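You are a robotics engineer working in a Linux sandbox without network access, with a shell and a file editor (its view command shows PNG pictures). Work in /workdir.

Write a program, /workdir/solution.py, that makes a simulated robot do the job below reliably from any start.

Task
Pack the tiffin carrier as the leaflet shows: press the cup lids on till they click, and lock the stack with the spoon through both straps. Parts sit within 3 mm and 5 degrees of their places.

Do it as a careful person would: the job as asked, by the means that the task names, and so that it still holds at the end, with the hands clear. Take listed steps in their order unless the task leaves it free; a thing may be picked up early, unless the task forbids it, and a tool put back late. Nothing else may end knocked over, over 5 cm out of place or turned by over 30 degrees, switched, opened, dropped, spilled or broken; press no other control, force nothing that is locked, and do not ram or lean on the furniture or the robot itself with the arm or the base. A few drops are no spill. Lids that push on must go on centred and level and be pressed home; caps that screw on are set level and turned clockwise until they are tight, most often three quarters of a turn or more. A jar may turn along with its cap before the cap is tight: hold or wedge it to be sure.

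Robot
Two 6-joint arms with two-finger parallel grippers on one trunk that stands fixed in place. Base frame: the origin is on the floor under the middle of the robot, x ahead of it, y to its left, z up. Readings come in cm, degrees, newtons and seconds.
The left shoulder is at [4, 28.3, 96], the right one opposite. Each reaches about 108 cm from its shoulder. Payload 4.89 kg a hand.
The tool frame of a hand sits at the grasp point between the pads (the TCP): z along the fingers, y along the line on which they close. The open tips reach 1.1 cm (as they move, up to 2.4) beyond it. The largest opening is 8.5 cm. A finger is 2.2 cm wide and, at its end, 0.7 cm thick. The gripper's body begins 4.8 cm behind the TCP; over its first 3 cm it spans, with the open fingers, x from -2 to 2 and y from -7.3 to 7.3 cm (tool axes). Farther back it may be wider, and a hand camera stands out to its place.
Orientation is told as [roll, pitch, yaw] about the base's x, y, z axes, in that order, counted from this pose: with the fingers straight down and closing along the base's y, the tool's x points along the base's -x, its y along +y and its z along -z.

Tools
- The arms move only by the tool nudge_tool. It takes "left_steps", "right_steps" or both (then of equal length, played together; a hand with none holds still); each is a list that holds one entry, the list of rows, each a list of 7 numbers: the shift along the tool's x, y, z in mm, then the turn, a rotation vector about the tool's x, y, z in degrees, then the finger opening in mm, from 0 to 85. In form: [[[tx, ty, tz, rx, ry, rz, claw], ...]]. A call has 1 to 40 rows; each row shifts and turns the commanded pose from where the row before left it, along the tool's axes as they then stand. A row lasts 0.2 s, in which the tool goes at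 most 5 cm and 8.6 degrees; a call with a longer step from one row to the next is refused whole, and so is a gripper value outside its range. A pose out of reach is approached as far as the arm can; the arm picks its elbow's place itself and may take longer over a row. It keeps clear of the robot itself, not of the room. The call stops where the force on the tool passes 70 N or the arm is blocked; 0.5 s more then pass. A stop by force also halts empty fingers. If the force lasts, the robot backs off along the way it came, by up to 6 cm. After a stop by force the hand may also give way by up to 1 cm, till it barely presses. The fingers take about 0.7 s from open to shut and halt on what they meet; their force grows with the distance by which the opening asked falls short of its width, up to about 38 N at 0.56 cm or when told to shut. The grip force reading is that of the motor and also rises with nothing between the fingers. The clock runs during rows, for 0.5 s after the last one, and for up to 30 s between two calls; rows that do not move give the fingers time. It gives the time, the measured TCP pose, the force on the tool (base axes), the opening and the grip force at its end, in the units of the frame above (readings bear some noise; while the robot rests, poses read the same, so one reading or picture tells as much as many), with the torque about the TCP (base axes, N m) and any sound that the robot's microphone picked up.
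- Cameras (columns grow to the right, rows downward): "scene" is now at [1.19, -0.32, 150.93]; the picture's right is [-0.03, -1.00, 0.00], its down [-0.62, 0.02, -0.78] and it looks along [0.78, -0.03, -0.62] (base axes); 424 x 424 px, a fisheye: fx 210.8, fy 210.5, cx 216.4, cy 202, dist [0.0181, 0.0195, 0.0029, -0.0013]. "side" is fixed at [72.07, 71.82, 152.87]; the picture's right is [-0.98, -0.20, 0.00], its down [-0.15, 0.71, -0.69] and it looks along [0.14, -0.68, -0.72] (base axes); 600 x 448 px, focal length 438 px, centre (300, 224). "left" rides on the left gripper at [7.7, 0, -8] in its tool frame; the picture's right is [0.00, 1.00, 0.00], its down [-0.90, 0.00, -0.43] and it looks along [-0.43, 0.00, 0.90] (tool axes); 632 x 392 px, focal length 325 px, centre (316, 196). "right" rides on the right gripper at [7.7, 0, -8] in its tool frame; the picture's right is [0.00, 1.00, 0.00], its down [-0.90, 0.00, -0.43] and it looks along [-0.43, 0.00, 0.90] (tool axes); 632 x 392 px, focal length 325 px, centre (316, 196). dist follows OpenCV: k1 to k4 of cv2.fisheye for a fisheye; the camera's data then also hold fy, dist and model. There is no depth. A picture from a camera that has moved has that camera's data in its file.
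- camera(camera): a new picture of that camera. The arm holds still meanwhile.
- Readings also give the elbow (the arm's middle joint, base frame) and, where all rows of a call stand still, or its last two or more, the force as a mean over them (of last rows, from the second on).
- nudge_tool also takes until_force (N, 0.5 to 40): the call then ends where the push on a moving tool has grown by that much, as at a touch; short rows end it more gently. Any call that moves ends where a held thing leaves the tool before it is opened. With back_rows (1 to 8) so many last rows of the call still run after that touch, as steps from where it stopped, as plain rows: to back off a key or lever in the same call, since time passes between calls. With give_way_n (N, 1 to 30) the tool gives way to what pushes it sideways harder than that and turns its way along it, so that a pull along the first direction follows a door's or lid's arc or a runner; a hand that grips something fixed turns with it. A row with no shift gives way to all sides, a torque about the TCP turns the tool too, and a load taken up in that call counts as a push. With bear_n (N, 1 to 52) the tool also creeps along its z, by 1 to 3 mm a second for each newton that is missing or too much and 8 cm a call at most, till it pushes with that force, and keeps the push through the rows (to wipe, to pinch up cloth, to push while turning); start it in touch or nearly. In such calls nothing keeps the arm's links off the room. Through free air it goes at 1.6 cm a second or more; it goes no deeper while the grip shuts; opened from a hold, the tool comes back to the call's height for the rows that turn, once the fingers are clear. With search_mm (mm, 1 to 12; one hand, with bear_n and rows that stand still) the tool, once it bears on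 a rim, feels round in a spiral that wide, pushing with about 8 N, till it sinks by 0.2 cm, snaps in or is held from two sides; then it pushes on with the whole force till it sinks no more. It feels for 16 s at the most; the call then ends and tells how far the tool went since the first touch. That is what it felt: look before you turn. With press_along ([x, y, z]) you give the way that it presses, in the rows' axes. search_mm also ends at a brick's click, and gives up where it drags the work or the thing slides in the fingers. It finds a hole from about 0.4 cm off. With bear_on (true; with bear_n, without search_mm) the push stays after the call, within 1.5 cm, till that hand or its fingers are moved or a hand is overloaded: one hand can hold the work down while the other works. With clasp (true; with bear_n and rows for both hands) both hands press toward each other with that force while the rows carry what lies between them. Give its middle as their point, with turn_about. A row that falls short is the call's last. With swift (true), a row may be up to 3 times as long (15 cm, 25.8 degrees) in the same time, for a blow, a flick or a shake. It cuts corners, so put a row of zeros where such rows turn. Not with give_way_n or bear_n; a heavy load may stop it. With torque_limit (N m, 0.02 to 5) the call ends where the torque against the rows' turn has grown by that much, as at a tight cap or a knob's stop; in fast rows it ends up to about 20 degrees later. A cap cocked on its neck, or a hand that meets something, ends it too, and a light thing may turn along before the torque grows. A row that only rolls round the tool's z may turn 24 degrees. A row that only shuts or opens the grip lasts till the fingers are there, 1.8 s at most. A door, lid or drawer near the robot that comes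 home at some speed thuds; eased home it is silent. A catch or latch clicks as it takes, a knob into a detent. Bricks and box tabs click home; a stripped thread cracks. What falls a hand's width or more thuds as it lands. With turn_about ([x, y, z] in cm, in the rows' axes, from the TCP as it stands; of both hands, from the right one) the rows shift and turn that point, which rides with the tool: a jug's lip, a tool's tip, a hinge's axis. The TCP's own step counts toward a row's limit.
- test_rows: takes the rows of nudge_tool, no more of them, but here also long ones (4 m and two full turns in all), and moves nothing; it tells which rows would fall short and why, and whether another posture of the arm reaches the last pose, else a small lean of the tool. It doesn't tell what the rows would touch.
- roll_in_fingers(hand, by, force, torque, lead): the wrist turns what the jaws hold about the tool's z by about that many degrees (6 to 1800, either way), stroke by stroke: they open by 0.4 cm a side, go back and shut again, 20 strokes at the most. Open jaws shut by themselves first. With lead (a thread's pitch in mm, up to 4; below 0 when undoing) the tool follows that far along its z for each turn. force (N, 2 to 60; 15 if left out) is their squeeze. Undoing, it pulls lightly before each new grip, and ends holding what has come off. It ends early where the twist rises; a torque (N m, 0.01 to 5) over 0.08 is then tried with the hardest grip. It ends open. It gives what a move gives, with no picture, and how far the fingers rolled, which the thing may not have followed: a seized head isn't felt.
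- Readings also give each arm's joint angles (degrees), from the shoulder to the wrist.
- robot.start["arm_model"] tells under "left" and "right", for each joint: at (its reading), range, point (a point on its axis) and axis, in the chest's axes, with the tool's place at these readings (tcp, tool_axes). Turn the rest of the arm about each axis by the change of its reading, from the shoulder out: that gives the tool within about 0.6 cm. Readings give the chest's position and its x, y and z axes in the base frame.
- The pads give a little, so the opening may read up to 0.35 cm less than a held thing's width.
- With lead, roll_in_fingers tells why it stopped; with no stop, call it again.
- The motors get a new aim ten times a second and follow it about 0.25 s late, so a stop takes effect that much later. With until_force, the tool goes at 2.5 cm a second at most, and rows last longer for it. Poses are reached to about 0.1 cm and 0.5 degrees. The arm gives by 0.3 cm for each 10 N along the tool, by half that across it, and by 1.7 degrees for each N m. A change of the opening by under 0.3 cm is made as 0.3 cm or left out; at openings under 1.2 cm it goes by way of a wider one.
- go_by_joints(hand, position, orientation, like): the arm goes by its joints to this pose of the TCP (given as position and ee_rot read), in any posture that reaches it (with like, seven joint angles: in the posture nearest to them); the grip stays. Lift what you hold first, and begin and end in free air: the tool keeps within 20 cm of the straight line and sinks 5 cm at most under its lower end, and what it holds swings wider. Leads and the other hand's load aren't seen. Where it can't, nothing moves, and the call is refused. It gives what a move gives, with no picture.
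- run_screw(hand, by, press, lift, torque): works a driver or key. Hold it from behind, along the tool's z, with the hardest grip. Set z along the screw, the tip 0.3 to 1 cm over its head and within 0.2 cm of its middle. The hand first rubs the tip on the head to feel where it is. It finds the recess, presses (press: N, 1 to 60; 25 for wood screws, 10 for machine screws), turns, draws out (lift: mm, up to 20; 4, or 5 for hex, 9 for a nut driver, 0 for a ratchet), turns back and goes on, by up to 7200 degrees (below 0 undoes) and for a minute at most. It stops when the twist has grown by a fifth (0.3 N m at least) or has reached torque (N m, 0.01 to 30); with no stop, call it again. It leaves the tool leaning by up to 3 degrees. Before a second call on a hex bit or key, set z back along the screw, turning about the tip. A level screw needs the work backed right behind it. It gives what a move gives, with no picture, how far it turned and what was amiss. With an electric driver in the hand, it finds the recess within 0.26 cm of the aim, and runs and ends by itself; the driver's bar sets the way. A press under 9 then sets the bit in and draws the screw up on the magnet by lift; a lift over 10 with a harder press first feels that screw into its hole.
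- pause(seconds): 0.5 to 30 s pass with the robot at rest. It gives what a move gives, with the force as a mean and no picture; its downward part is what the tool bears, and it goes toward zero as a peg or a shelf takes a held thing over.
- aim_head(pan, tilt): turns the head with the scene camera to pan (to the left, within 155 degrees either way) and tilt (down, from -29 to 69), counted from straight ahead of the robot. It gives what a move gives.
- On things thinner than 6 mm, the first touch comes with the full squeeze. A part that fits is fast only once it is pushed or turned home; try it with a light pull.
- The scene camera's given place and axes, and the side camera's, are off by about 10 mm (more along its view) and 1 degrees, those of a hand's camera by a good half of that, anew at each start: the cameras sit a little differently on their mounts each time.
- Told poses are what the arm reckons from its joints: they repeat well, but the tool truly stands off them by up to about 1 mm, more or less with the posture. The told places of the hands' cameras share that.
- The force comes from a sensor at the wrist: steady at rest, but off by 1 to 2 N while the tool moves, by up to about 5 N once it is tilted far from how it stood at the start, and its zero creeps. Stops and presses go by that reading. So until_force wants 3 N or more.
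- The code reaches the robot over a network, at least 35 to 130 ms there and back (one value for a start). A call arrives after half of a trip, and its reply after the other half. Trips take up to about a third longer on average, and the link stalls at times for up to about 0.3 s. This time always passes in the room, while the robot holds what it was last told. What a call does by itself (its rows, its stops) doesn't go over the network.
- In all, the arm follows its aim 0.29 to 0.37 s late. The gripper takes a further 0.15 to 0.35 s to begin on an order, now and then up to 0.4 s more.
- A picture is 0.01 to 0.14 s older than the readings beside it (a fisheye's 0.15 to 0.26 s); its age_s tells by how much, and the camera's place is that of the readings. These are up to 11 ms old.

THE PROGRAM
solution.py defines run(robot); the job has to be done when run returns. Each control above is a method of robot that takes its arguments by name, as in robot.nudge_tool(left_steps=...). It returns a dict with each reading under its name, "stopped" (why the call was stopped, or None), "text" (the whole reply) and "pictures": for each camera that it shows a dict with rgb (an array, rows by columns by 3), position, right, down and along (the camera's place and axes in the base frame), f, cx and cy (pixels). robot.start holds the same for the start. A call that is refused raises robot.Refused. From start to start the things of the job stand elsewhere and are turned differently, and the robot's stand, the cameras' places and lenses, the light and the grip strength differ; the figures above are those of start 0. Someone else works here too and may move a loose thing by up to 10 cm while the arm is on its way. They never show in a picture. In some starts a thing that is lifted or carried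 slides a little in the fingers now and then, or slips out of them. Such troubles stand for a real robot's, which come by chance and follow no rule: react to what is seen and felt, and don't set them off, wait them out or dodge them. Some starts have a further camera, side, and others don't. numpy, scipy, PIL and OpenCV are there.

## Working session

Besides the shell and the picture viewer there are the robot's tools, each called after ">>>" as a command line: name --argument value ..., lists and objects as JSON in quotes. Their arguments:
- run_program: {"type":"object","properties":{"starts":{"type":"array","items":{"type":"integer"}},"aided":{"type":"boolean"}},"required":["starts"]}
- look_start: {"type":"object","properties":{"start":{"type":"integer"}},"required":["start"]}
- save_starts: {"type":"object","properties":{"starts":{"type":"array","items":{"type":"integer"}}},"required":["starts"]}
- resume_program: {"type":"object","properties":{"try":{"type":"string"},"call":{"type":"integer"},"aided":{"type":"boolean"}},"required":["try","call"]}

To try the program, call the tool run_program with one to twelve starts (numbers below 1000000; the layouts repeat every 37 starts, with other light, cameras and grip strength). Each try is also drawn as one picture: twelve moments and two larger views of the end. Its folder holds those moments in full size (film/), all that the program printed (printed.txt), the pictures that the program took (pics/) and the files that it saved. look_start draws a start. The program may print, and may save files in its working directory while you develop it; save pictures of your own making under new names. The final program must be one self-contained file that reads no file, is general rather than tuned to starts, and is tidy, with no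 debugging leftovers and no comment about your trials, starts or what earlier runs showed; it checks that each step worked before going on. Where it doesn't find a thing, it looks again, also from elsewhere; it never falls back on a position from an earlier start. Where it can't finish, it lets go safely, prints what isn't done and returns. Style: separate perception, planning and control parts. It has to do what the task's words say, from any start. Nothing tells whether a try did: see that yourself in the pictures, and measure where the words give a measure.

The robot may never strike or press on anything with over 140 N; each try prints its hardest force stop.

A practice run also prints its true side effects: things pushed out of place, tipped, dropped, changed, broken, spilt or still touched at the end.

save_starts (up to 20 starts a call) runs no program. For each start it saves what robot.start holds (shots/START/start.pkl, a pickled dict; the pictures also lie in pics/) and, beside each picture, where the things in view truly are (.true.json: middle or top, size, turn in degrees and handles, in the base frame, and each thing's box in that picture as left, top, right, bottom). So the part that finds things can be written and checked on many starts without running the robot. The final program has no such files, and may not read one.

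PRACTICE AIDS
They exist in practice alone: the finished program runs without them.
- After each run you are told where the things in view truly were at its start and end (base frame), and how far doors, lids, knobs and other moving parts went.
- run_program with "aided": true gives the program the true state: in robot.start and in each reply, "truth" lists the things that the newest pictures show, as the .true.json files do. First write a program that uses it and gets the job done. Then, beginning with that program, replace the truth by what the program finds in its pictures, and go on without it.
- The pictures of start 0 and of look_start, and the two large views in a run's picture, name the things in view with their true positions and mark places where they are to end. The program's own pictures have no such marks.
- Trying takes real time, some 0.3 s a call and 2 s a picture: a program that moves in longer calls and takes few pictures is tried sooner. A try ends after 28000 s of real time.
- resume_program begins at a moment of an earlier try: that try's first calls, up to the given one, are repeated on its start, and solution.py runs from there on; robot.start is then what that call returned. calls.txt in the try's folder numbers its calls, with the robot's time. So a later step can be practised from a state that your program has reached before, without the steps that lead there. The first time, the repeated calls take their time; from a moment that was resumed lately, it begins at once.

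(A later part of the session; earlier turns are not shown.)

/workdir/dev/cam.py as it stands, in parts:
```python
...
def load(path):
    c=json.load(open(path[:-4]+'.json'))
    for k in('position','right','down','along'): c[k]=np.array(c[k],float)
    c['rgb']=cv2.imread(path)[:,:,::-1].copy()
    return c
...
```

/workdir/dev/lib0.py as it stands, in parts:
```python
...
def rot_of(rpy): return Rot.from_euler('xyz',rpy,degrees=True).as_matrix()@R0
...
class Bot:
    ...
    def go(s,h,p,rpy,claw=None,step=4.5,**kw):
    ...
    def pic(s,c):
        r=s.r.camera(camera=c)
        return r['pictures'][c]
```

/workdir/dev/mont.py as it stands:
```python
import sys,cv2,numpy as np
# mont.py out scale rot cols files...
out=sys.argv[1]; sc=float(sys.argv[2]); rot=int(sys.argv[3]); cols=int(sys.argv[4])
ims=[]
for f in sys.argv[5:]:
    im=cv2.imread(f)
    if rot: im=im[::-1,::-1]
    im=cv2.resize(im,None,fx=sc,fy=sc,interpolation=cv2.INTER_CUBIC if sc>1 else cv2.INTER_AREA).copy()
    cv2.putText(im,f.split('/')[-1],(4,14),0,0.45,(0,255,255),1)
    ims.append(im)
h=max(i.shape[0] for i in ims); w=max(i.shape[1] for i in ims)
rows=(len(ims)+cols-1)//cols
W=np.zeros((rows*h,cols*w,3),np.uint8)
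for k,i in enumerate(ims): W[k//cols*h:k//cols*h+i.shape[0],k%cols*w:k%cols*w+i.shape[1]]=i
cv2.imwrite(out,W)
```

View /workdir/pics/m1.png

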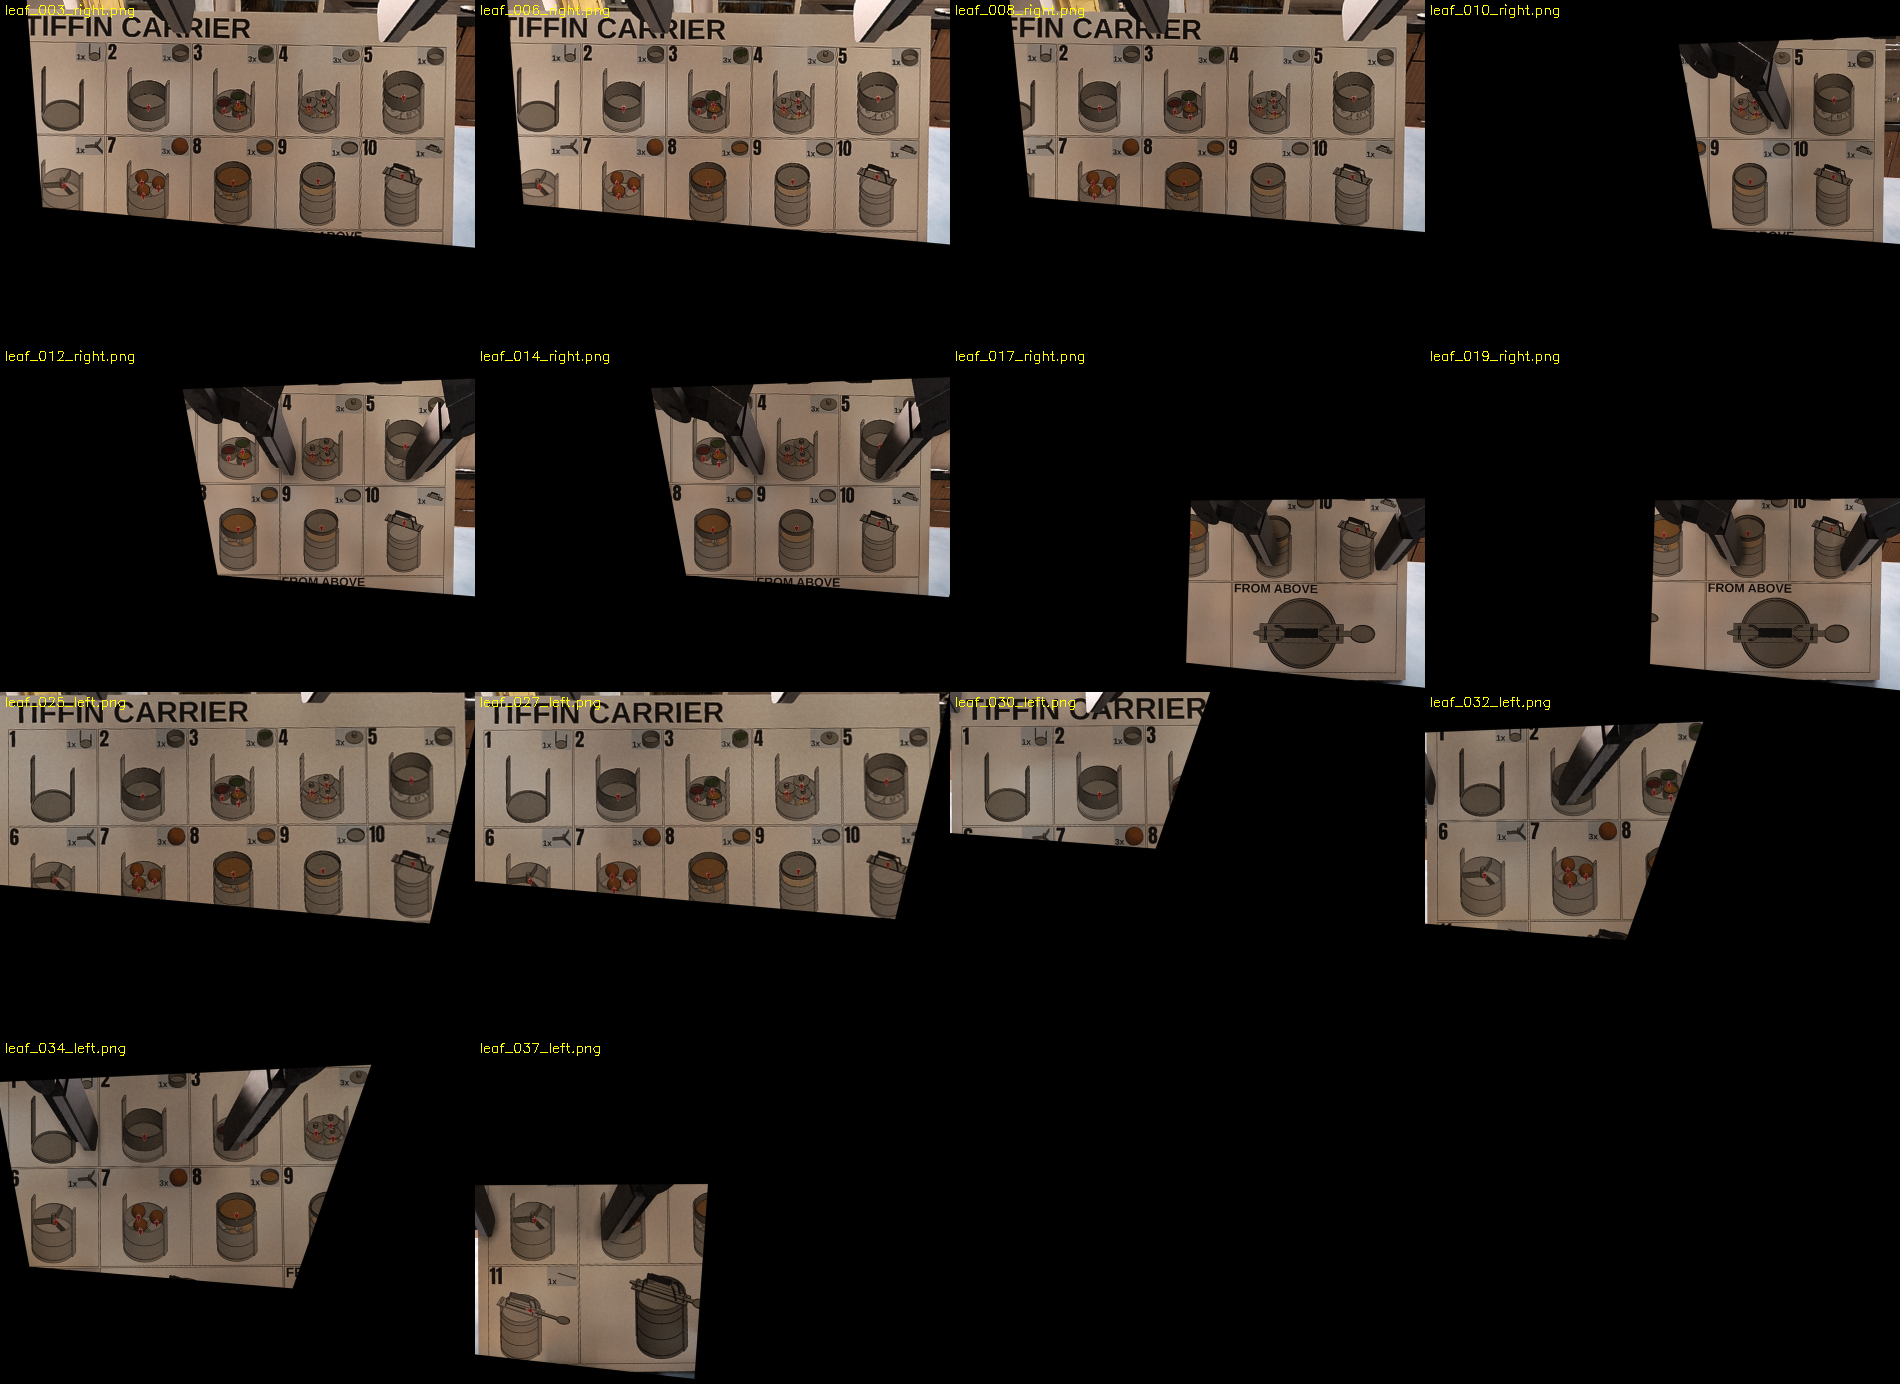

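```bash
cd /workdir; python3 - <<'EOF'
import cv2,numpy as np
def crop(f,x,y,w,h,sc=2.2):
    im=cv2.imread('pics/leaf_'+f+'.png'); x,y,w,h=[int(a/0.27) for a in(x,y,w,h)]
    c=im[y:y+h,x:x+w].astype(np.float32); c=np.clip(c*255/np.percentile(c,97,axis=(0,1))*0.92,0,255).astype(np.uint8)
    return cv2.resize(c,None,fx=sc,fy=sc,interpolation=cv2.INTER_CUBIC)
a=[crop('012_right',200,405-346,78,78),crop('014_right',755-475,405-346,78,78),crop('032_left',1445-1425,842-692,78,78),crop('034_left',108,1188-1038,78,78),crop('037_left',495-475,1285-1038,78,78),crop('037_left',625-475,1270-1038,78,78)]
h=min(i.shape[0] for i in a);w=min(i.shape[1] for i in a)
a=[i[:h,:w] for i in a]
cv2.imwrite('pics/m1.png',np.vstack([np.hstack(a[:3]),np.hstack(a[3:])]))
cv2.imwrite('pics/m2.png',crop('017_right',1240-950,590-346,150,85,3))
EOF
```

```text
(no output)
```

View /workdir/pics/m1.png

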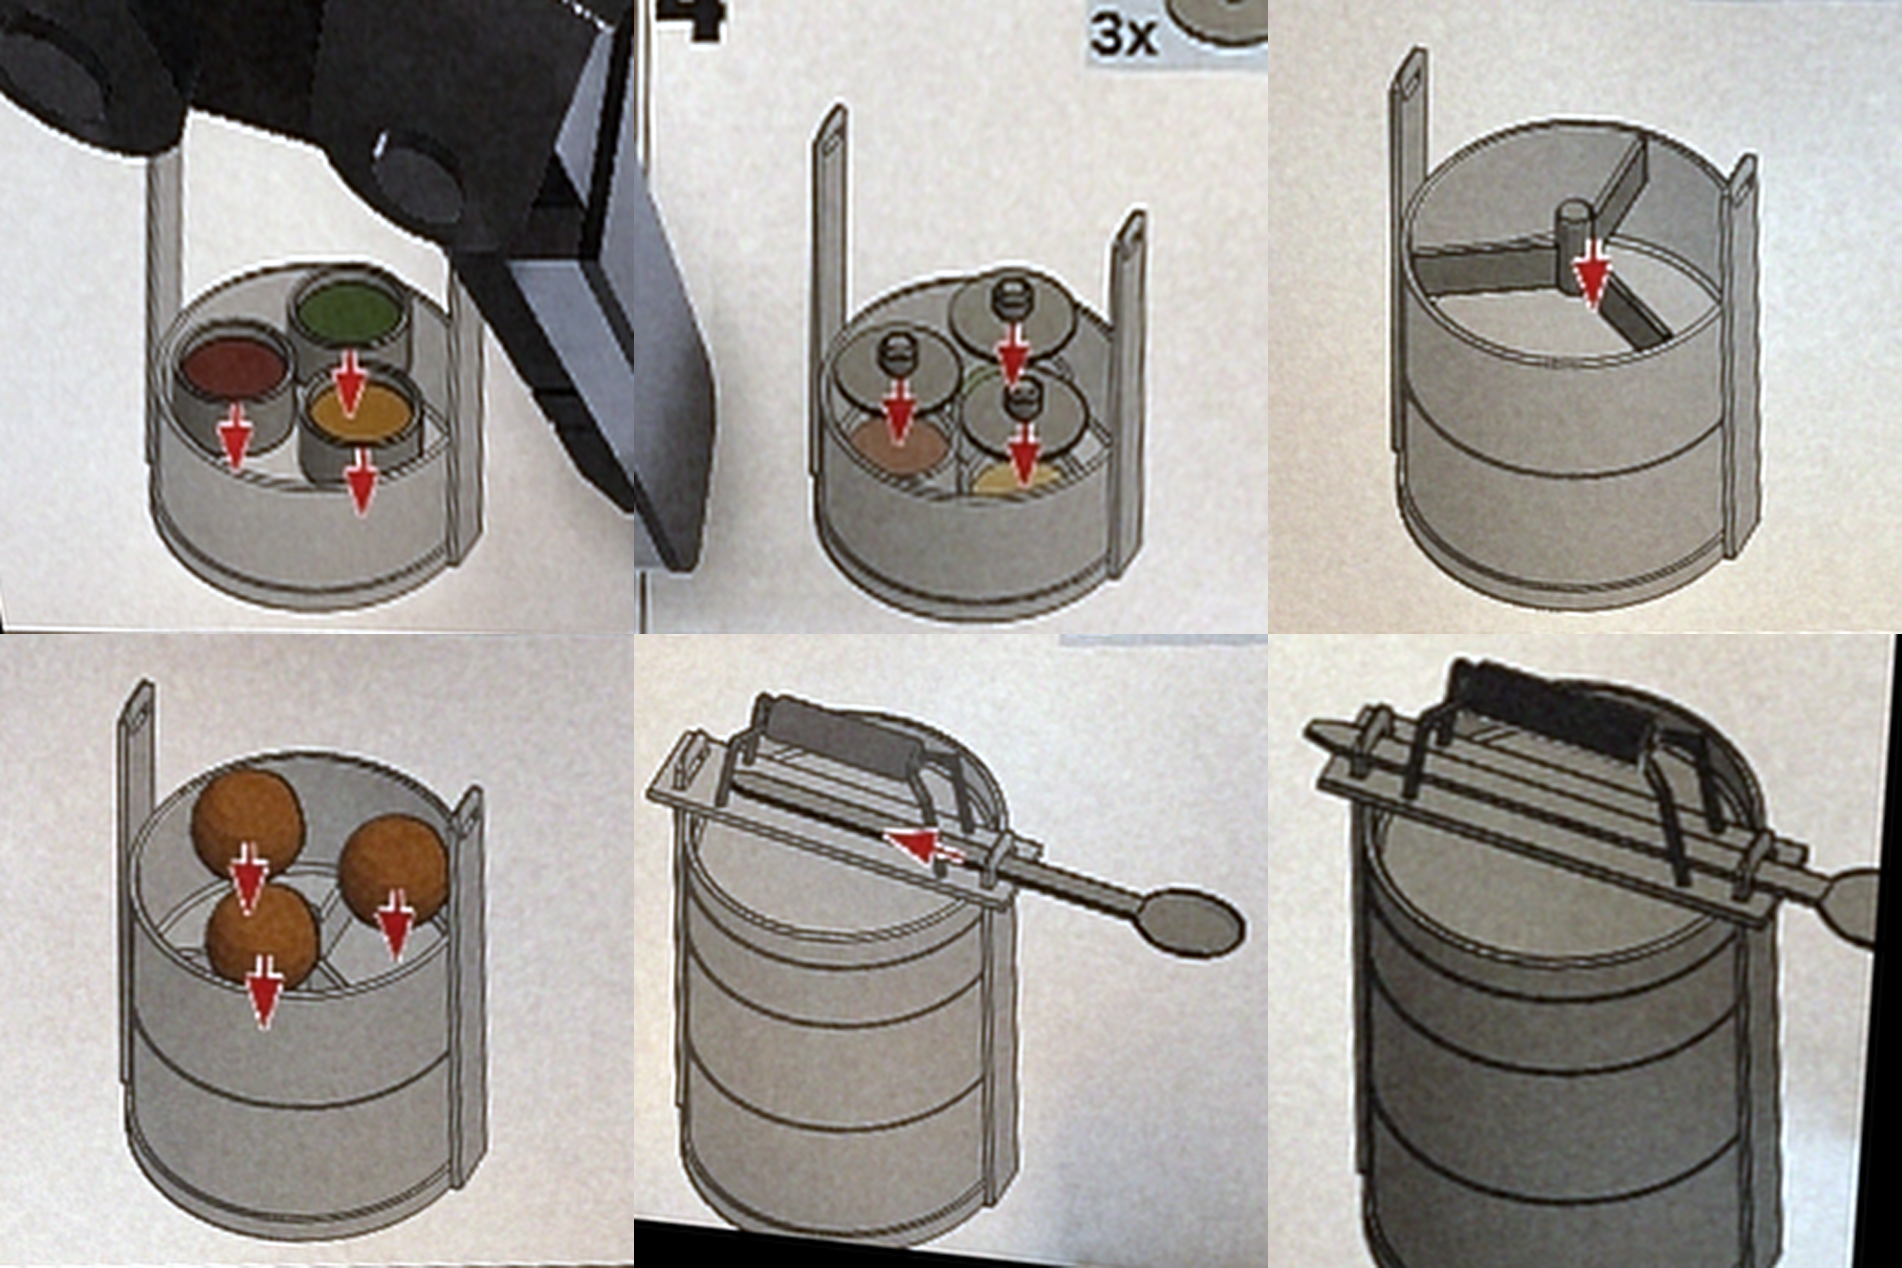

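View /workdir/pics/m2.png

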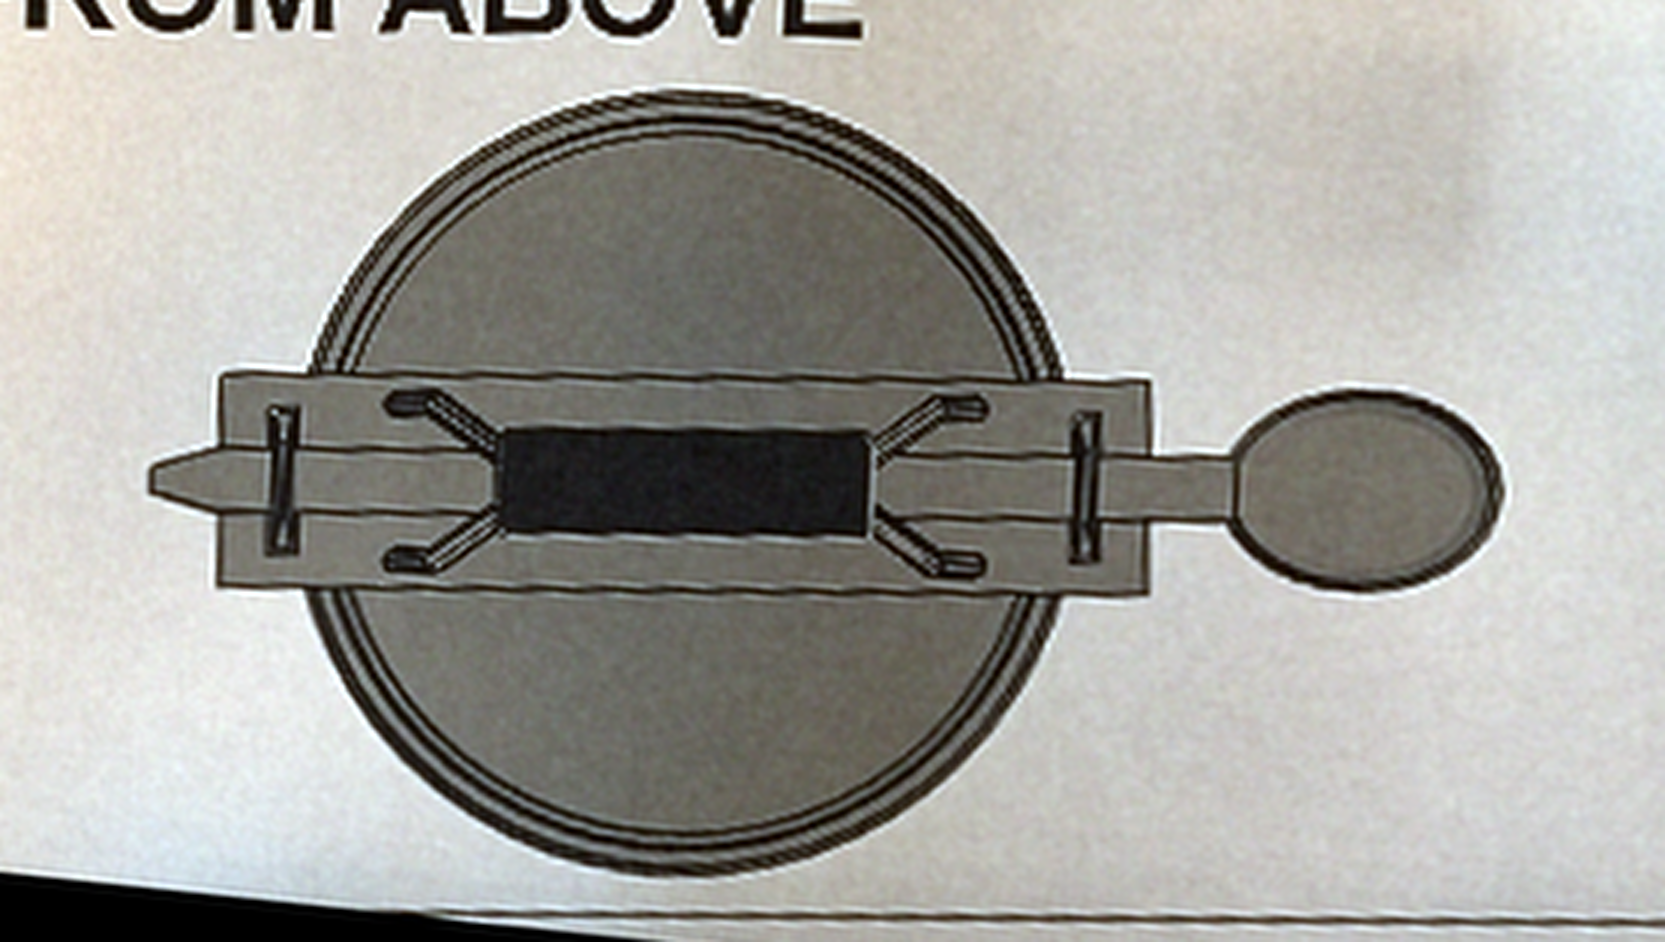

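```bash
cd /workdir; cat > dev/rec.py <<'EOF'
class Rec:
    """dev only: records every call"""
    def __init__(s,robot):
        s._r=robot; s.start=robot.start; s.Refused=robot.Refused; s.log=[('start',{},robot.start)]
    def __getattr__(s,n):
        f=getattr(s._r,n)
        def g(**kw):
            r=f(**kw); s.log.append((n,kw,r)); return r
        return g
    def save(s,name='log.pkl'):
        import pickle
        pickle.dump(s.log,open(name,'wb'))
EOF
cat dev/lib0.py dev/rec.py > solution.py; cat >> solution.py <<'EOF'
def run(robot):
    robot=Rec(robot)
    b=Bot(robot)
    def row(h,r,**kw):
        b.last=robot.nudge_tool(**{h+'_steps':[r]},**kw)
        print(r[0],len(r),b.last[h+'_position'],b.last[h+'_ee_rot'],b.last[h+'_gripper_width'],b.last[h+'_grip_force'],b.last[h+'_wrist_force'],b.last['time_s'])
    b.go('right',[70,-25,100],[0,0,0]); b.pic('right')
    for i in range(3): row('right',[[0,0,0,0,0,0,85]]); b.pic('right')
    b.last=robot.pause(seconds=1); print(b.last['text'])
    for i in range(4): row('right',[[1,0,0,0,0,0,85]]); b.pic('right')
    for i in range(4): row('right',[[-0.3,0,0,0,0,0,85]])
    for i in range(3):
        row('right',[[0,40,0,0,0,0,85]]*3); row('right',[[0,0,0,0,0,0,85]]); row('right',[[0,-40,0,0,0,0,85]]*3); b.pic('right')
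    # look at the right gripper with the left camera
    b.go('right',[65,-12,100],[0,0,0])
    b.go('left',[65,14,108],rot_of([0,0,-90])@Rot.from_euler('y',-64.5,degrees=True).as_matrix()); b.pic('left')
    b.go('right',[65,-12,100],[0,0,90]); b.pic('left')
    for c in (50,20,0):
        row('right',[[0,0,0,0,0,0,c]]); b.pic('left'); b.pic('right')
    b.go('right',[65,-12,100],[0,0,0],claw=0); b.pic('left')
    b.go('right',[65,-12,100],[0,0,-90],claw=0); b.pic('left')
    print(robot.test_rows(right_steps=[[[-400,0,0,0,0,0,0]]])['text'])
    print(robot.test_rows(right_steps=[[[0,400,0,0,0,0,0]]]))
    robot.save()
EOF
```

```text
(no output)
```

>>> run_program --starts '[6]'

```text
start 6: the program ran to its end; ended at 43 s after 53 calls; force stops 0; side effects: none; picture: runs/007_start6/film.png
truly, at the start (base frame, cm): tiffin frame middle [75.9, -6.5, 83.2], turned -54.0 degrees; deep tiffin tin middle [69.5, 13.8, 78.6], turned 151.0 degrees; tiffin cover middle [65.5, 41.8, 76.6], turned -159.0 degrees; flatbread tin middle [83.3, 42.0, 77.4], turned -164.0 degrees; relish cup middle [64.9, -21.5, 77.1], turned 91.0 degrees; tiffin divider middle [83.9, -41.1, 77.4], turned 1.0 degrees; fried dumpling middle [79.8, -20.8, 77.4], turned 91.0 degrees; relish cup middle [65.0, -29.3, 77.1], turned 91.0 degrees; deep tiffin tin middle [85.6, 11.8, 78.3], turned -179.0 degrees; fried dumpling middle [79.9, -27.6, 77.4], turned 131.0 degrees; tiffin handle middle [86.5, -26.2, 79.1], turned -89.0 degrees; relish cup middle [70.7, -38.1, 77.1], turned 33.0 degrees; fried dumpling middle [80.0, -34.4, 77.4], turned 171.0 degrees; locking spoon middle [92.3, -29.6, 76.7], turned -89.0 degrees; relish cup lid middle [72.6, -21.4, 76.7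], turned 91.0 degrees; relish cup lid middle [72.7, -29.2, 76.7], turned 91.0 degrees
truly, at the end (base frame, cm): tiffin frame middle [75.9, -6.5, 83.2], turned -54.0 degrees; deep tiffin tin middle [69.5, 13.8, 78.6], turned 151.0 degrees; tiffin cover middle [65.5, 41.8, 76.6], turned -159.0 degrees; flatbread tin middle [83.3, 42.0, 77.4], turned -164.0 degrees; relish cup middle [64.9, -21.5, 77.1], turned 91.0 degrees; tiffin divider middle [83.9, -41.1, 77.4], turned 1.0 degrees; fried dumpling middle [79.8, -20.8, 77.4], turned 91.0 degrees; relish cup middle [65.0, -29.3, 77.1], turned 91.0 degrees; deep tiffin tin middle [85.6, 11.8, 78.3], turned -179.0 degrees; fried dumpling middle [79.9, -27.6, 77.4], turned 131.0 degrees; tiffin handle middle [86.5, -26.2, 79.1], turned -89.0 degrees; relish cup middle [70.7, -38.1, 77.1], turned 33.0 degrees; fried dumpling middle [80.0, -34.4, 77.4], turned 171.0 degrees; locking spoon middle [92.3, -29.6, 76.7], turned -89.0 degrees; relish cup lid middle [72.6, -21.4, 76.7], turned 91.0 degrees; relish cup lid middle [72.7, -29.2, 76.7], turned 91.0 degrees
 [69.6, -24.97, 100.01] [0.0, 0.0, 0.0] 8.53 0.1 [0.0, 0.1, -0.4] 10.9
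[-0.3, 0, 0, 0, 0, 0, 85] 1 [69.6, -24.96, 100.01] [0.0, 0.0, 0.0] 8.53 0.1 [0.1, -0.1, 0.1] 11.8
[-0.3, 0, 0, 0, 0, 0, 85] 1 [69.7, -24.93, 100.02] [0.0, 0.0, 0.0] 8.53 0.0 [0.2, -0.3, -0.2] 12.7
[-0.3, 0, 0, 0, 0, 0, 85] 1 [69.7, -24.93, 100.03] [0.0, 0.0, 0.0] 8.53 0.0 [0.0, -0.2, -0.3] 13.6
[0, 40, 0, 0, 0, 0, 85] 3 [69.76, -12.96, 100.02] [-0.2, 0.0, 0.0] 8.53 0.1 [0.4, -0.6, -0.2] 14.9
[0, 0, 0, 0, 0, 0, 85] 1 [69.73, -12.98, 100.02] [0.0, -0.1, 0.0] 8.53 0.0 [0.4, -0.4, 0.0] 15.8
[0, -40, 0, 0, 0, 0, 85] 3 [69.75, -25.03, 100.02] [0.2, -0.1, 0.0] 8.53 0.1 [0.0, 0.5, 0.4] 17.1
[0, 40, 0, 0, 0, 0, 85] 3 [69.7, -12.94, 99.98] [-0.2, 0.0, 0.0] 8.53 0.1 [0.5, -0.1, 0.1] 18.4
[0, 0, 0, 0, 0, 0, 85] 1 [69.7, -12.98, 99.99] [0.0, 0.0, 0.0] 8.53 0.0 [-0.2, -0.2, 0.0] 19.3
[0, -40, 0, 0, 0, 0, 85] 3 [69.7, -24.98, 100.03] [0.2, -0.1, 0.0] 8.53 0.0 [0.0, 0.1, 0.2] 20.6
[0, 40, 0, 0, 0, 0, 85] 3 [69.73, -12.92, 99.99] [-0.2, 0.0, 0.0] 8.53 0.2 [0.1, -0.6, -0.1] 21.9
[0, 0, 0, 0, 0, 0, 85] 1 [69.73, -12.97, 100.0] [0.0, 0.0, 0.0] 8.53 0.1 [-0.5, -0.8, 0.0] 22.8
[0, -40, 0, 0, 0, 0, 85] 3 [69.71, -25.01, 100.0] [0.1, -0.1, 0.0] 8.53 0.1 [0.5, 0.2, -0.3] 24.3
go right [ 65 -12 100] [0. 0. 0.] -> [64.99, -12.01, 99.99] [-0.1, -0.1, 0.0] [0.3, -0.4, -0.4] 8.53 None 25.8
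go left [ 65  14 108] [  0.  -64.5 -90. ] -> [65.05, 14.0, 107.99] [0.1, -64.5, -90.0] [0.4, -2.3, -1.0] 8.53 None 29.3
go right [ 65 -12 100] [ 0.  0. 90.] -> [64.98, -12.0, 100.0] [0.1, 0.0, 89.9] [0.0, 0.1, -0.1] 8.53 None 32.5
[0, 0, 0, 0, 0, 0, 50] 1 [64.98, -12.0, 100.0] [0.1, 0.0, 89.8] 5.04 0.0 [0.0, 0.0, 0.2] 34.0
[0, 0, 0, 0, 0, 0, 20] 1 [64.98, -12.0, 99.99] [0.1, 0.0, 89.8] 2.04 0.1 [0.2, 0.0, 0.0] 35.4
[0, 0, 0, 0, 0, 0, 0] 1 [64.98, -12.0, 100.0] [0.1, 0.0, 89.8] 0.0 24.0 [0.1, 0.1, 0.0] 36.8
go right [ 65 -12 100] [0. 0. 0.] -> [64.97, -12.0, 99.98] [0.1, -0.1, 0.2] [-0.1, -0.5, -0.3] 0.0 None 40.0
go right [ 65 -12 100] [  0.   0. -90.] -> [64.97, -12.01, 99.97] [0.0, 0.0, -90.0] [0.0, 0.0, -0.4] 0.0 None 43.2
every row is in reach
{'stopped': None, 'text': 'right hand would fall short: row 1 (row 1: joint 3 at its end (1 is at the shoulder); short by 16.5 cm and 0.0 degrees; no clear posture reaches the last pose from here)', 'right hand would fall short': 'row 1 (row 1: joint 3 at its end (1 is at the shoulder); short by 16.5 cm and 0.0 degrees; no clear posture reaches the last pose from here)', 'pictures': {}}
```

```bash
cd /workdir; ls runs/007_start6; head -42 runs/007_start6/printed.txt; python3 - <<'EOF'
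import pickle,sys,numpy as np
sys.path.insert(0,'dev')
from lib0 import *
log=pickle.load(open('runs/007_start6/log.pkl','rb'))
last=None
for n,kw,r in log:
    if 'right_position' in r: last=r
    for h,p in r['pictures'].items():
        if h in('left','right'):
            R=rot_of(last[h+'_ee_rot'])
            print(h,last[h+'_position'],p['position'],np.round(R.T@(p['position']-last[h+'_position']),3),np.round(R.T@p['along'],4),p['age_s'])
EOF
P=runs/007_start6/pics; ls $P/*.png | tail -12
```

```text
calls.txt
film
film.png
log.pkl
pics
printed.txt
solution.py
go right [ 70 -25 100] [0. 0. 0.] -> [70.04, -24.92, 100.02] [-0.1, 0.1, 0.0] [-0.8, -0.2, -0.7] 8.53 None 1.7
[0, 0, 0, 0, 0, 0, 85] 1 [70.0, -24.97, 100.01] [0.0, 0.0, 0.0] 8.53 0.0 [0.1, -0.3, -0.1] 2.6
[0, 0, 0, 0, 0, 0, 85] 1 [70.0, -24.97, 100.02] [0.0, 0.0, 0.0] 8.53 0.0 [-0.4, -0.1, 0.0] 3.6
[0, 0, 0, 0, 0, 0, 85] 1 [70.0, -24.97, 100.02] [0.0, 0.0, 0.0] 8.53 0.1 [-0.1, -0.3, -0.3] 4.5
time_s: 6.2
left_position: [55.1, 10.28, 103.81]
left_ee_rot: [-0.2, 0.2, 0.3]
left_wrist_force: [0.2, -0.6, 0.0]
left_mean force: [0.45, -0.46, 0.03]
left_torque: [0.07, 0.04, 0.01]
left_gripper_width: 8.53
left_grip_force: 0.1
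left_joint angles: [19.5, 12.1, 0.0, 92.0, 103.9, 89.8, 19.8]
left_elbow: [14.19, 38.39, 137.61]
right_position: [70.0, -24.97, 100.02]
right_ee_rot: [0.0, 0.0, 0.0]
right_wrist_force: [0.1, -0.1, -0.5]
right_mean force: [-0.27, -0.25, -0.24]
right_torque: [0.0, 0.03, 0.0]
right_gripper_width: 8.53
right_grip_force: 0.1
right_joint angles: [3.2, 23.8, 0.0, 82.0, 105.9, 90.0, 3.2]
right_elbow: [23.1, -40.3, 134.9]
chest position: [-0.01, 0.01, 96.0]
chest axes: [[1.0, 0.0, 0.0], [0.0, 1.0, 0.0], [0.0, 0.0, 1.0]]
head pan, tilt: [13.3, 33.4]
[1, 0, 0, 0, 0, 0, 85] 1 [69.9, -24.99, 100.0] [0.0, 0.0, 0.0] 8.53 0.0 [-0.2, -0.2, -0.1] 7.1
[1, 0, 0, 0, 0, 0, 85] 1 [69.8, -25.04, 100.02] [0.0, -0.1, 0.0] 8.53 0.1 [-0.3, -0.3, -0.4] 8.0
[1, 0, 0, 0, 0, 0, 85] 1 [69.71, -24.94, 100.03] [0.0, -0.1, 0.0] 8.53 0.1 [-0.3, 0.0, 0.2] 9.0
[1, 0, 0, 0, 0, 0, 85] 1 [69.6, -24.97, 100.02] [0.0, -0.1, 0.0] 8.53 0.0 [0.2, 0.0, 0.1] 9.9
[-0.3, 0, 0, 0, 0, 0, 85] 1 [69.6, -24.97, 100.01] [0.0, 0.0, 0.0] 8.53 0.1 [0.0, 0.1, -0.4] 10.9
[-0.3, 0, 0, 0, 0, 0, 85] 1 [69.6, -24.96, 100.01] [0.0, 0.0, 0.0] 8.53 0.1 [0.1, -0.1, 0.1] 11.8
[-0.3, 0, 0, 0, 0, 0, 85] 1 [69.7, -24.93, 100.02] [0.0, 0.0, 0.0] 8.53 0.0 [0.2, -0.3, -0.2] 12.7
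[-0.3, 0, 0, 0, 0, 0, 85] 1 [69.7, -24.93, 100.03] [0.0, 0.0, 0.0] 8.53 0.0 [0.0, -0.2, -0.3] 13.6
[0, 40, 0, 0, 0, 0, 85] 3 [69.76, -12.96, 100.02] [-0.2, 0.0, 0.0] 8.53 0.1 [0.4, -0.6, -0.2] 14.9
[0, 0, 0, 0, 0, 0, 85] 1 [69.73, -12.98, 100.02] [0.0, -0.1, 0.0] 8.53 0.0 [0.4, -0.4, 0.0] 15.8
[0, -40, 0, 0, 0, 0, 85] 3 [69.75, -25.03, 100.02] [0.2, -0.1, 0.0] 8.53 0.1 [0.0, 0.5, 0.4] 17.1
[0, 40, 0, 0, 0, 0, 85] 3 [69.7, -12.94, 99.98] [-0.2, 0.0, 0.0] 8.53 0.1 [0.5, -0.1, 0.1] 18.4
[0, 0, 0, 0, 0, 0, 85] 1 [69.7, -12.98, 99.99] [0.0, 0.0, 0.0] 8.53 0.0 [-0.2, -0.2, 0.0] 19.3
[0, -40, 0, 0, 0, 0, 85] 3 [69.7, -24.98, 100.03] [0.2, -0.1, 0.0] 8.53 0.0 [0.0, 0.1, 0.2] 20.6
[0, 40, 0, 0, 0, 0, 85] 3 [69.73, -12.92, 99.99] [-0.2, 0.0, 0.0] 8.53 0.2 [0.1, -0.6, -0.1] 21.9
[0, 0, 0, 0, 0, 0, 85] 1 [69.73, -12.97, 100.0] [0.0, 0.0, 0.0] 8.53 0.1 [-0.5, -0.8, 0.0] 22.8
right [53.64, -35.38, 104.1] [ 45.95 -35.33 111.99] [ 7.69  0.05 -7.89] [-4.305e-01 -3.000e-04  9.026e-01] 0.086
left [55.1, 10.27, 103.81] [ 47.52  10.21 111.83] [ 7.608 -0.048 -7.993] [-4.294e-01  2.000e-04  9.031e-01] 0.1
right [70.04, -24.92, 100.02] [ 62.36 -24.85 107.91] [ 7.694  0.056 -7.877] [-0.4297 -0.      0.903 ] 0.095
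right [70.0, -24.97, 100.01] [ 62.31 -24.94 107.92] [ 7.69  0.03 -7.91] [-0.4304  0.      0.9027] 0.089
right [70.0, -24.97, 100.02] [ 62.31 -24.94 107.92] [ 7.69  0.03 -7.9 ] [-0.4304  0.      0.9027] 0.107
right [70.0, -24.97, 100.02] [ 62.31 -24.93 107.92] [ 7.69  0.04 -7.9 ] [-0.4304  0.      0.9027] 0.092
right [69.9, -24.99, 100.0] [ 62.22 -24.93 107.91] [ 7.68  0.06 -7.91] [-4.304e-01 -1.000e-04  9.026e-01] 0.102
right [69.8, -25.04, 100.02] [ 62.12 -24.97 107.92] [ 7.666  0.07  -7.913] [-0.4287  0.      0.9034] 0.086
right [69.71, -24.94, 100.03] [ 62.01 -24.9  107.93] [ 7.686  0.04  -7.913] [-4.288e-01 -2.000e-04  9.034e-01] 0.104
right [69.6, -24.97, 100.02] [ 61.89 -24.95 107.92] [ 7.696  0.02  -7.913] [-4.287e-01 -1.000e-04  9.034e-01] 0.102
right [69.75, -25.03, 100.02] [ 62.04 -25.   107.91] [ 7.696  0.058 -7.903] [-0.4289 -0.0012  0.9033] 0.094
right [69.7, -24.98, 100.03] [ 62.   -24.97 107.92] [ 7.686  0.038 -7.903] [-0.429  -0.0013  0.9033] 0.086
right [69.71, -25.01, 100.0] [ 62.01 -24.95 107.91] [ 7.686  0.074 -7.923] [-0.4288 -0.001   0.9033] 0.104
left [65.05, 14.0, 107.99] [ 65.13  24.5  104.43] [ 7.734  0.094 -7.944] [-4.313e-01 -8.000e-04  9.022e-01] 0.097
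left [65.05, 14.01, 108.0] [ 65.09  24.5  104.46] [ 7.697  0.077 -7.957] [-0.4294 -0.0017  0.9031] 0.085
left [65.05, 14.01, 108.0] [ 65.09  24.5  104.46] [ 7.697  0.077 -7.957] [-0.4294 -0.0017  0.9031] 0.093
right [64.98, -12.0, 100.0] [ 64.96 -19.63 107.9 ] [ 7.63e+00  7.00e-03 -7.90e+00] [-4.314e-01  3.000e-04  9.022e-01] 0.096
left [65.05, 14.01, 108.0] [ 65.09  24.5  104.46] [ 7.697  0.077 -7.957] [-0.4294 -0.0017  0.9031] 0.095
right [64.98, -12.0, 99.99] [ 64.96 -19.63 107.9 ] [ 7.63e+00  7.00e-03 -7.91e+00] [-4.314e-01  3.000e-04  9.022e-01] 0.084
left [65.05, 14.01, 108.0] [ 65.09  24.5  104.46] [ 7.697  0.077 -7.957] [-0.4294 -0.0017  0.9031] 0.084
right [64.98, -12.0, 100.0] [ 64.96 -19.63 107.9 ] [ 7.63e+00  7.00e-03 -7.90e+00] [-4.314e-01  3.000e-04  9.022e-01] 0.106
left [65.05, 14.01, 108.0] [ 65.09  24.5  104.46] [ 7.697  0.077 -7.957] [-0.4294 -0.0017  0.9031] 0.074
left [65.05, 14.01, 108.0] [ 65.09  24.5  104.46] [ 7.697  0.077 -7.957] [-0.4294 -0.0017  0.9031] 0.095
runs/007_start6/pics/032_right.png
runs/007_start6/pics/037_right.png
runs/007_start6/pics/041_left.png
runs/007_start6/pics/043_left.png
runs/007_start6/pics/045_left.png
runs/007_start6/pics/046_right.png
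runs/007_start6/pics/049_left.png
runs/007_start6/pics/050_right.png
runs/007_start6/pics/052_left.png
runs/007_start6/pics/053_right.png
runs/007_start6/pics/055_left.png
runs/007_start6/pics/058_left.png
```

```bash
cd /workdir; P=runs/007_start6/pics; python3 dev/mont.py pics/m1.png 1.45 1 2 $P/041_left.png $P/043_left.png $P/045_left.png $P/052_left.png $P/055_left.png $P/058_left.png; python3 dev/mont.py pics/m2.png 1 1 3 $P/046_right.png $P/050_right.png $P/053_right.png
```

```text
(no output)
```

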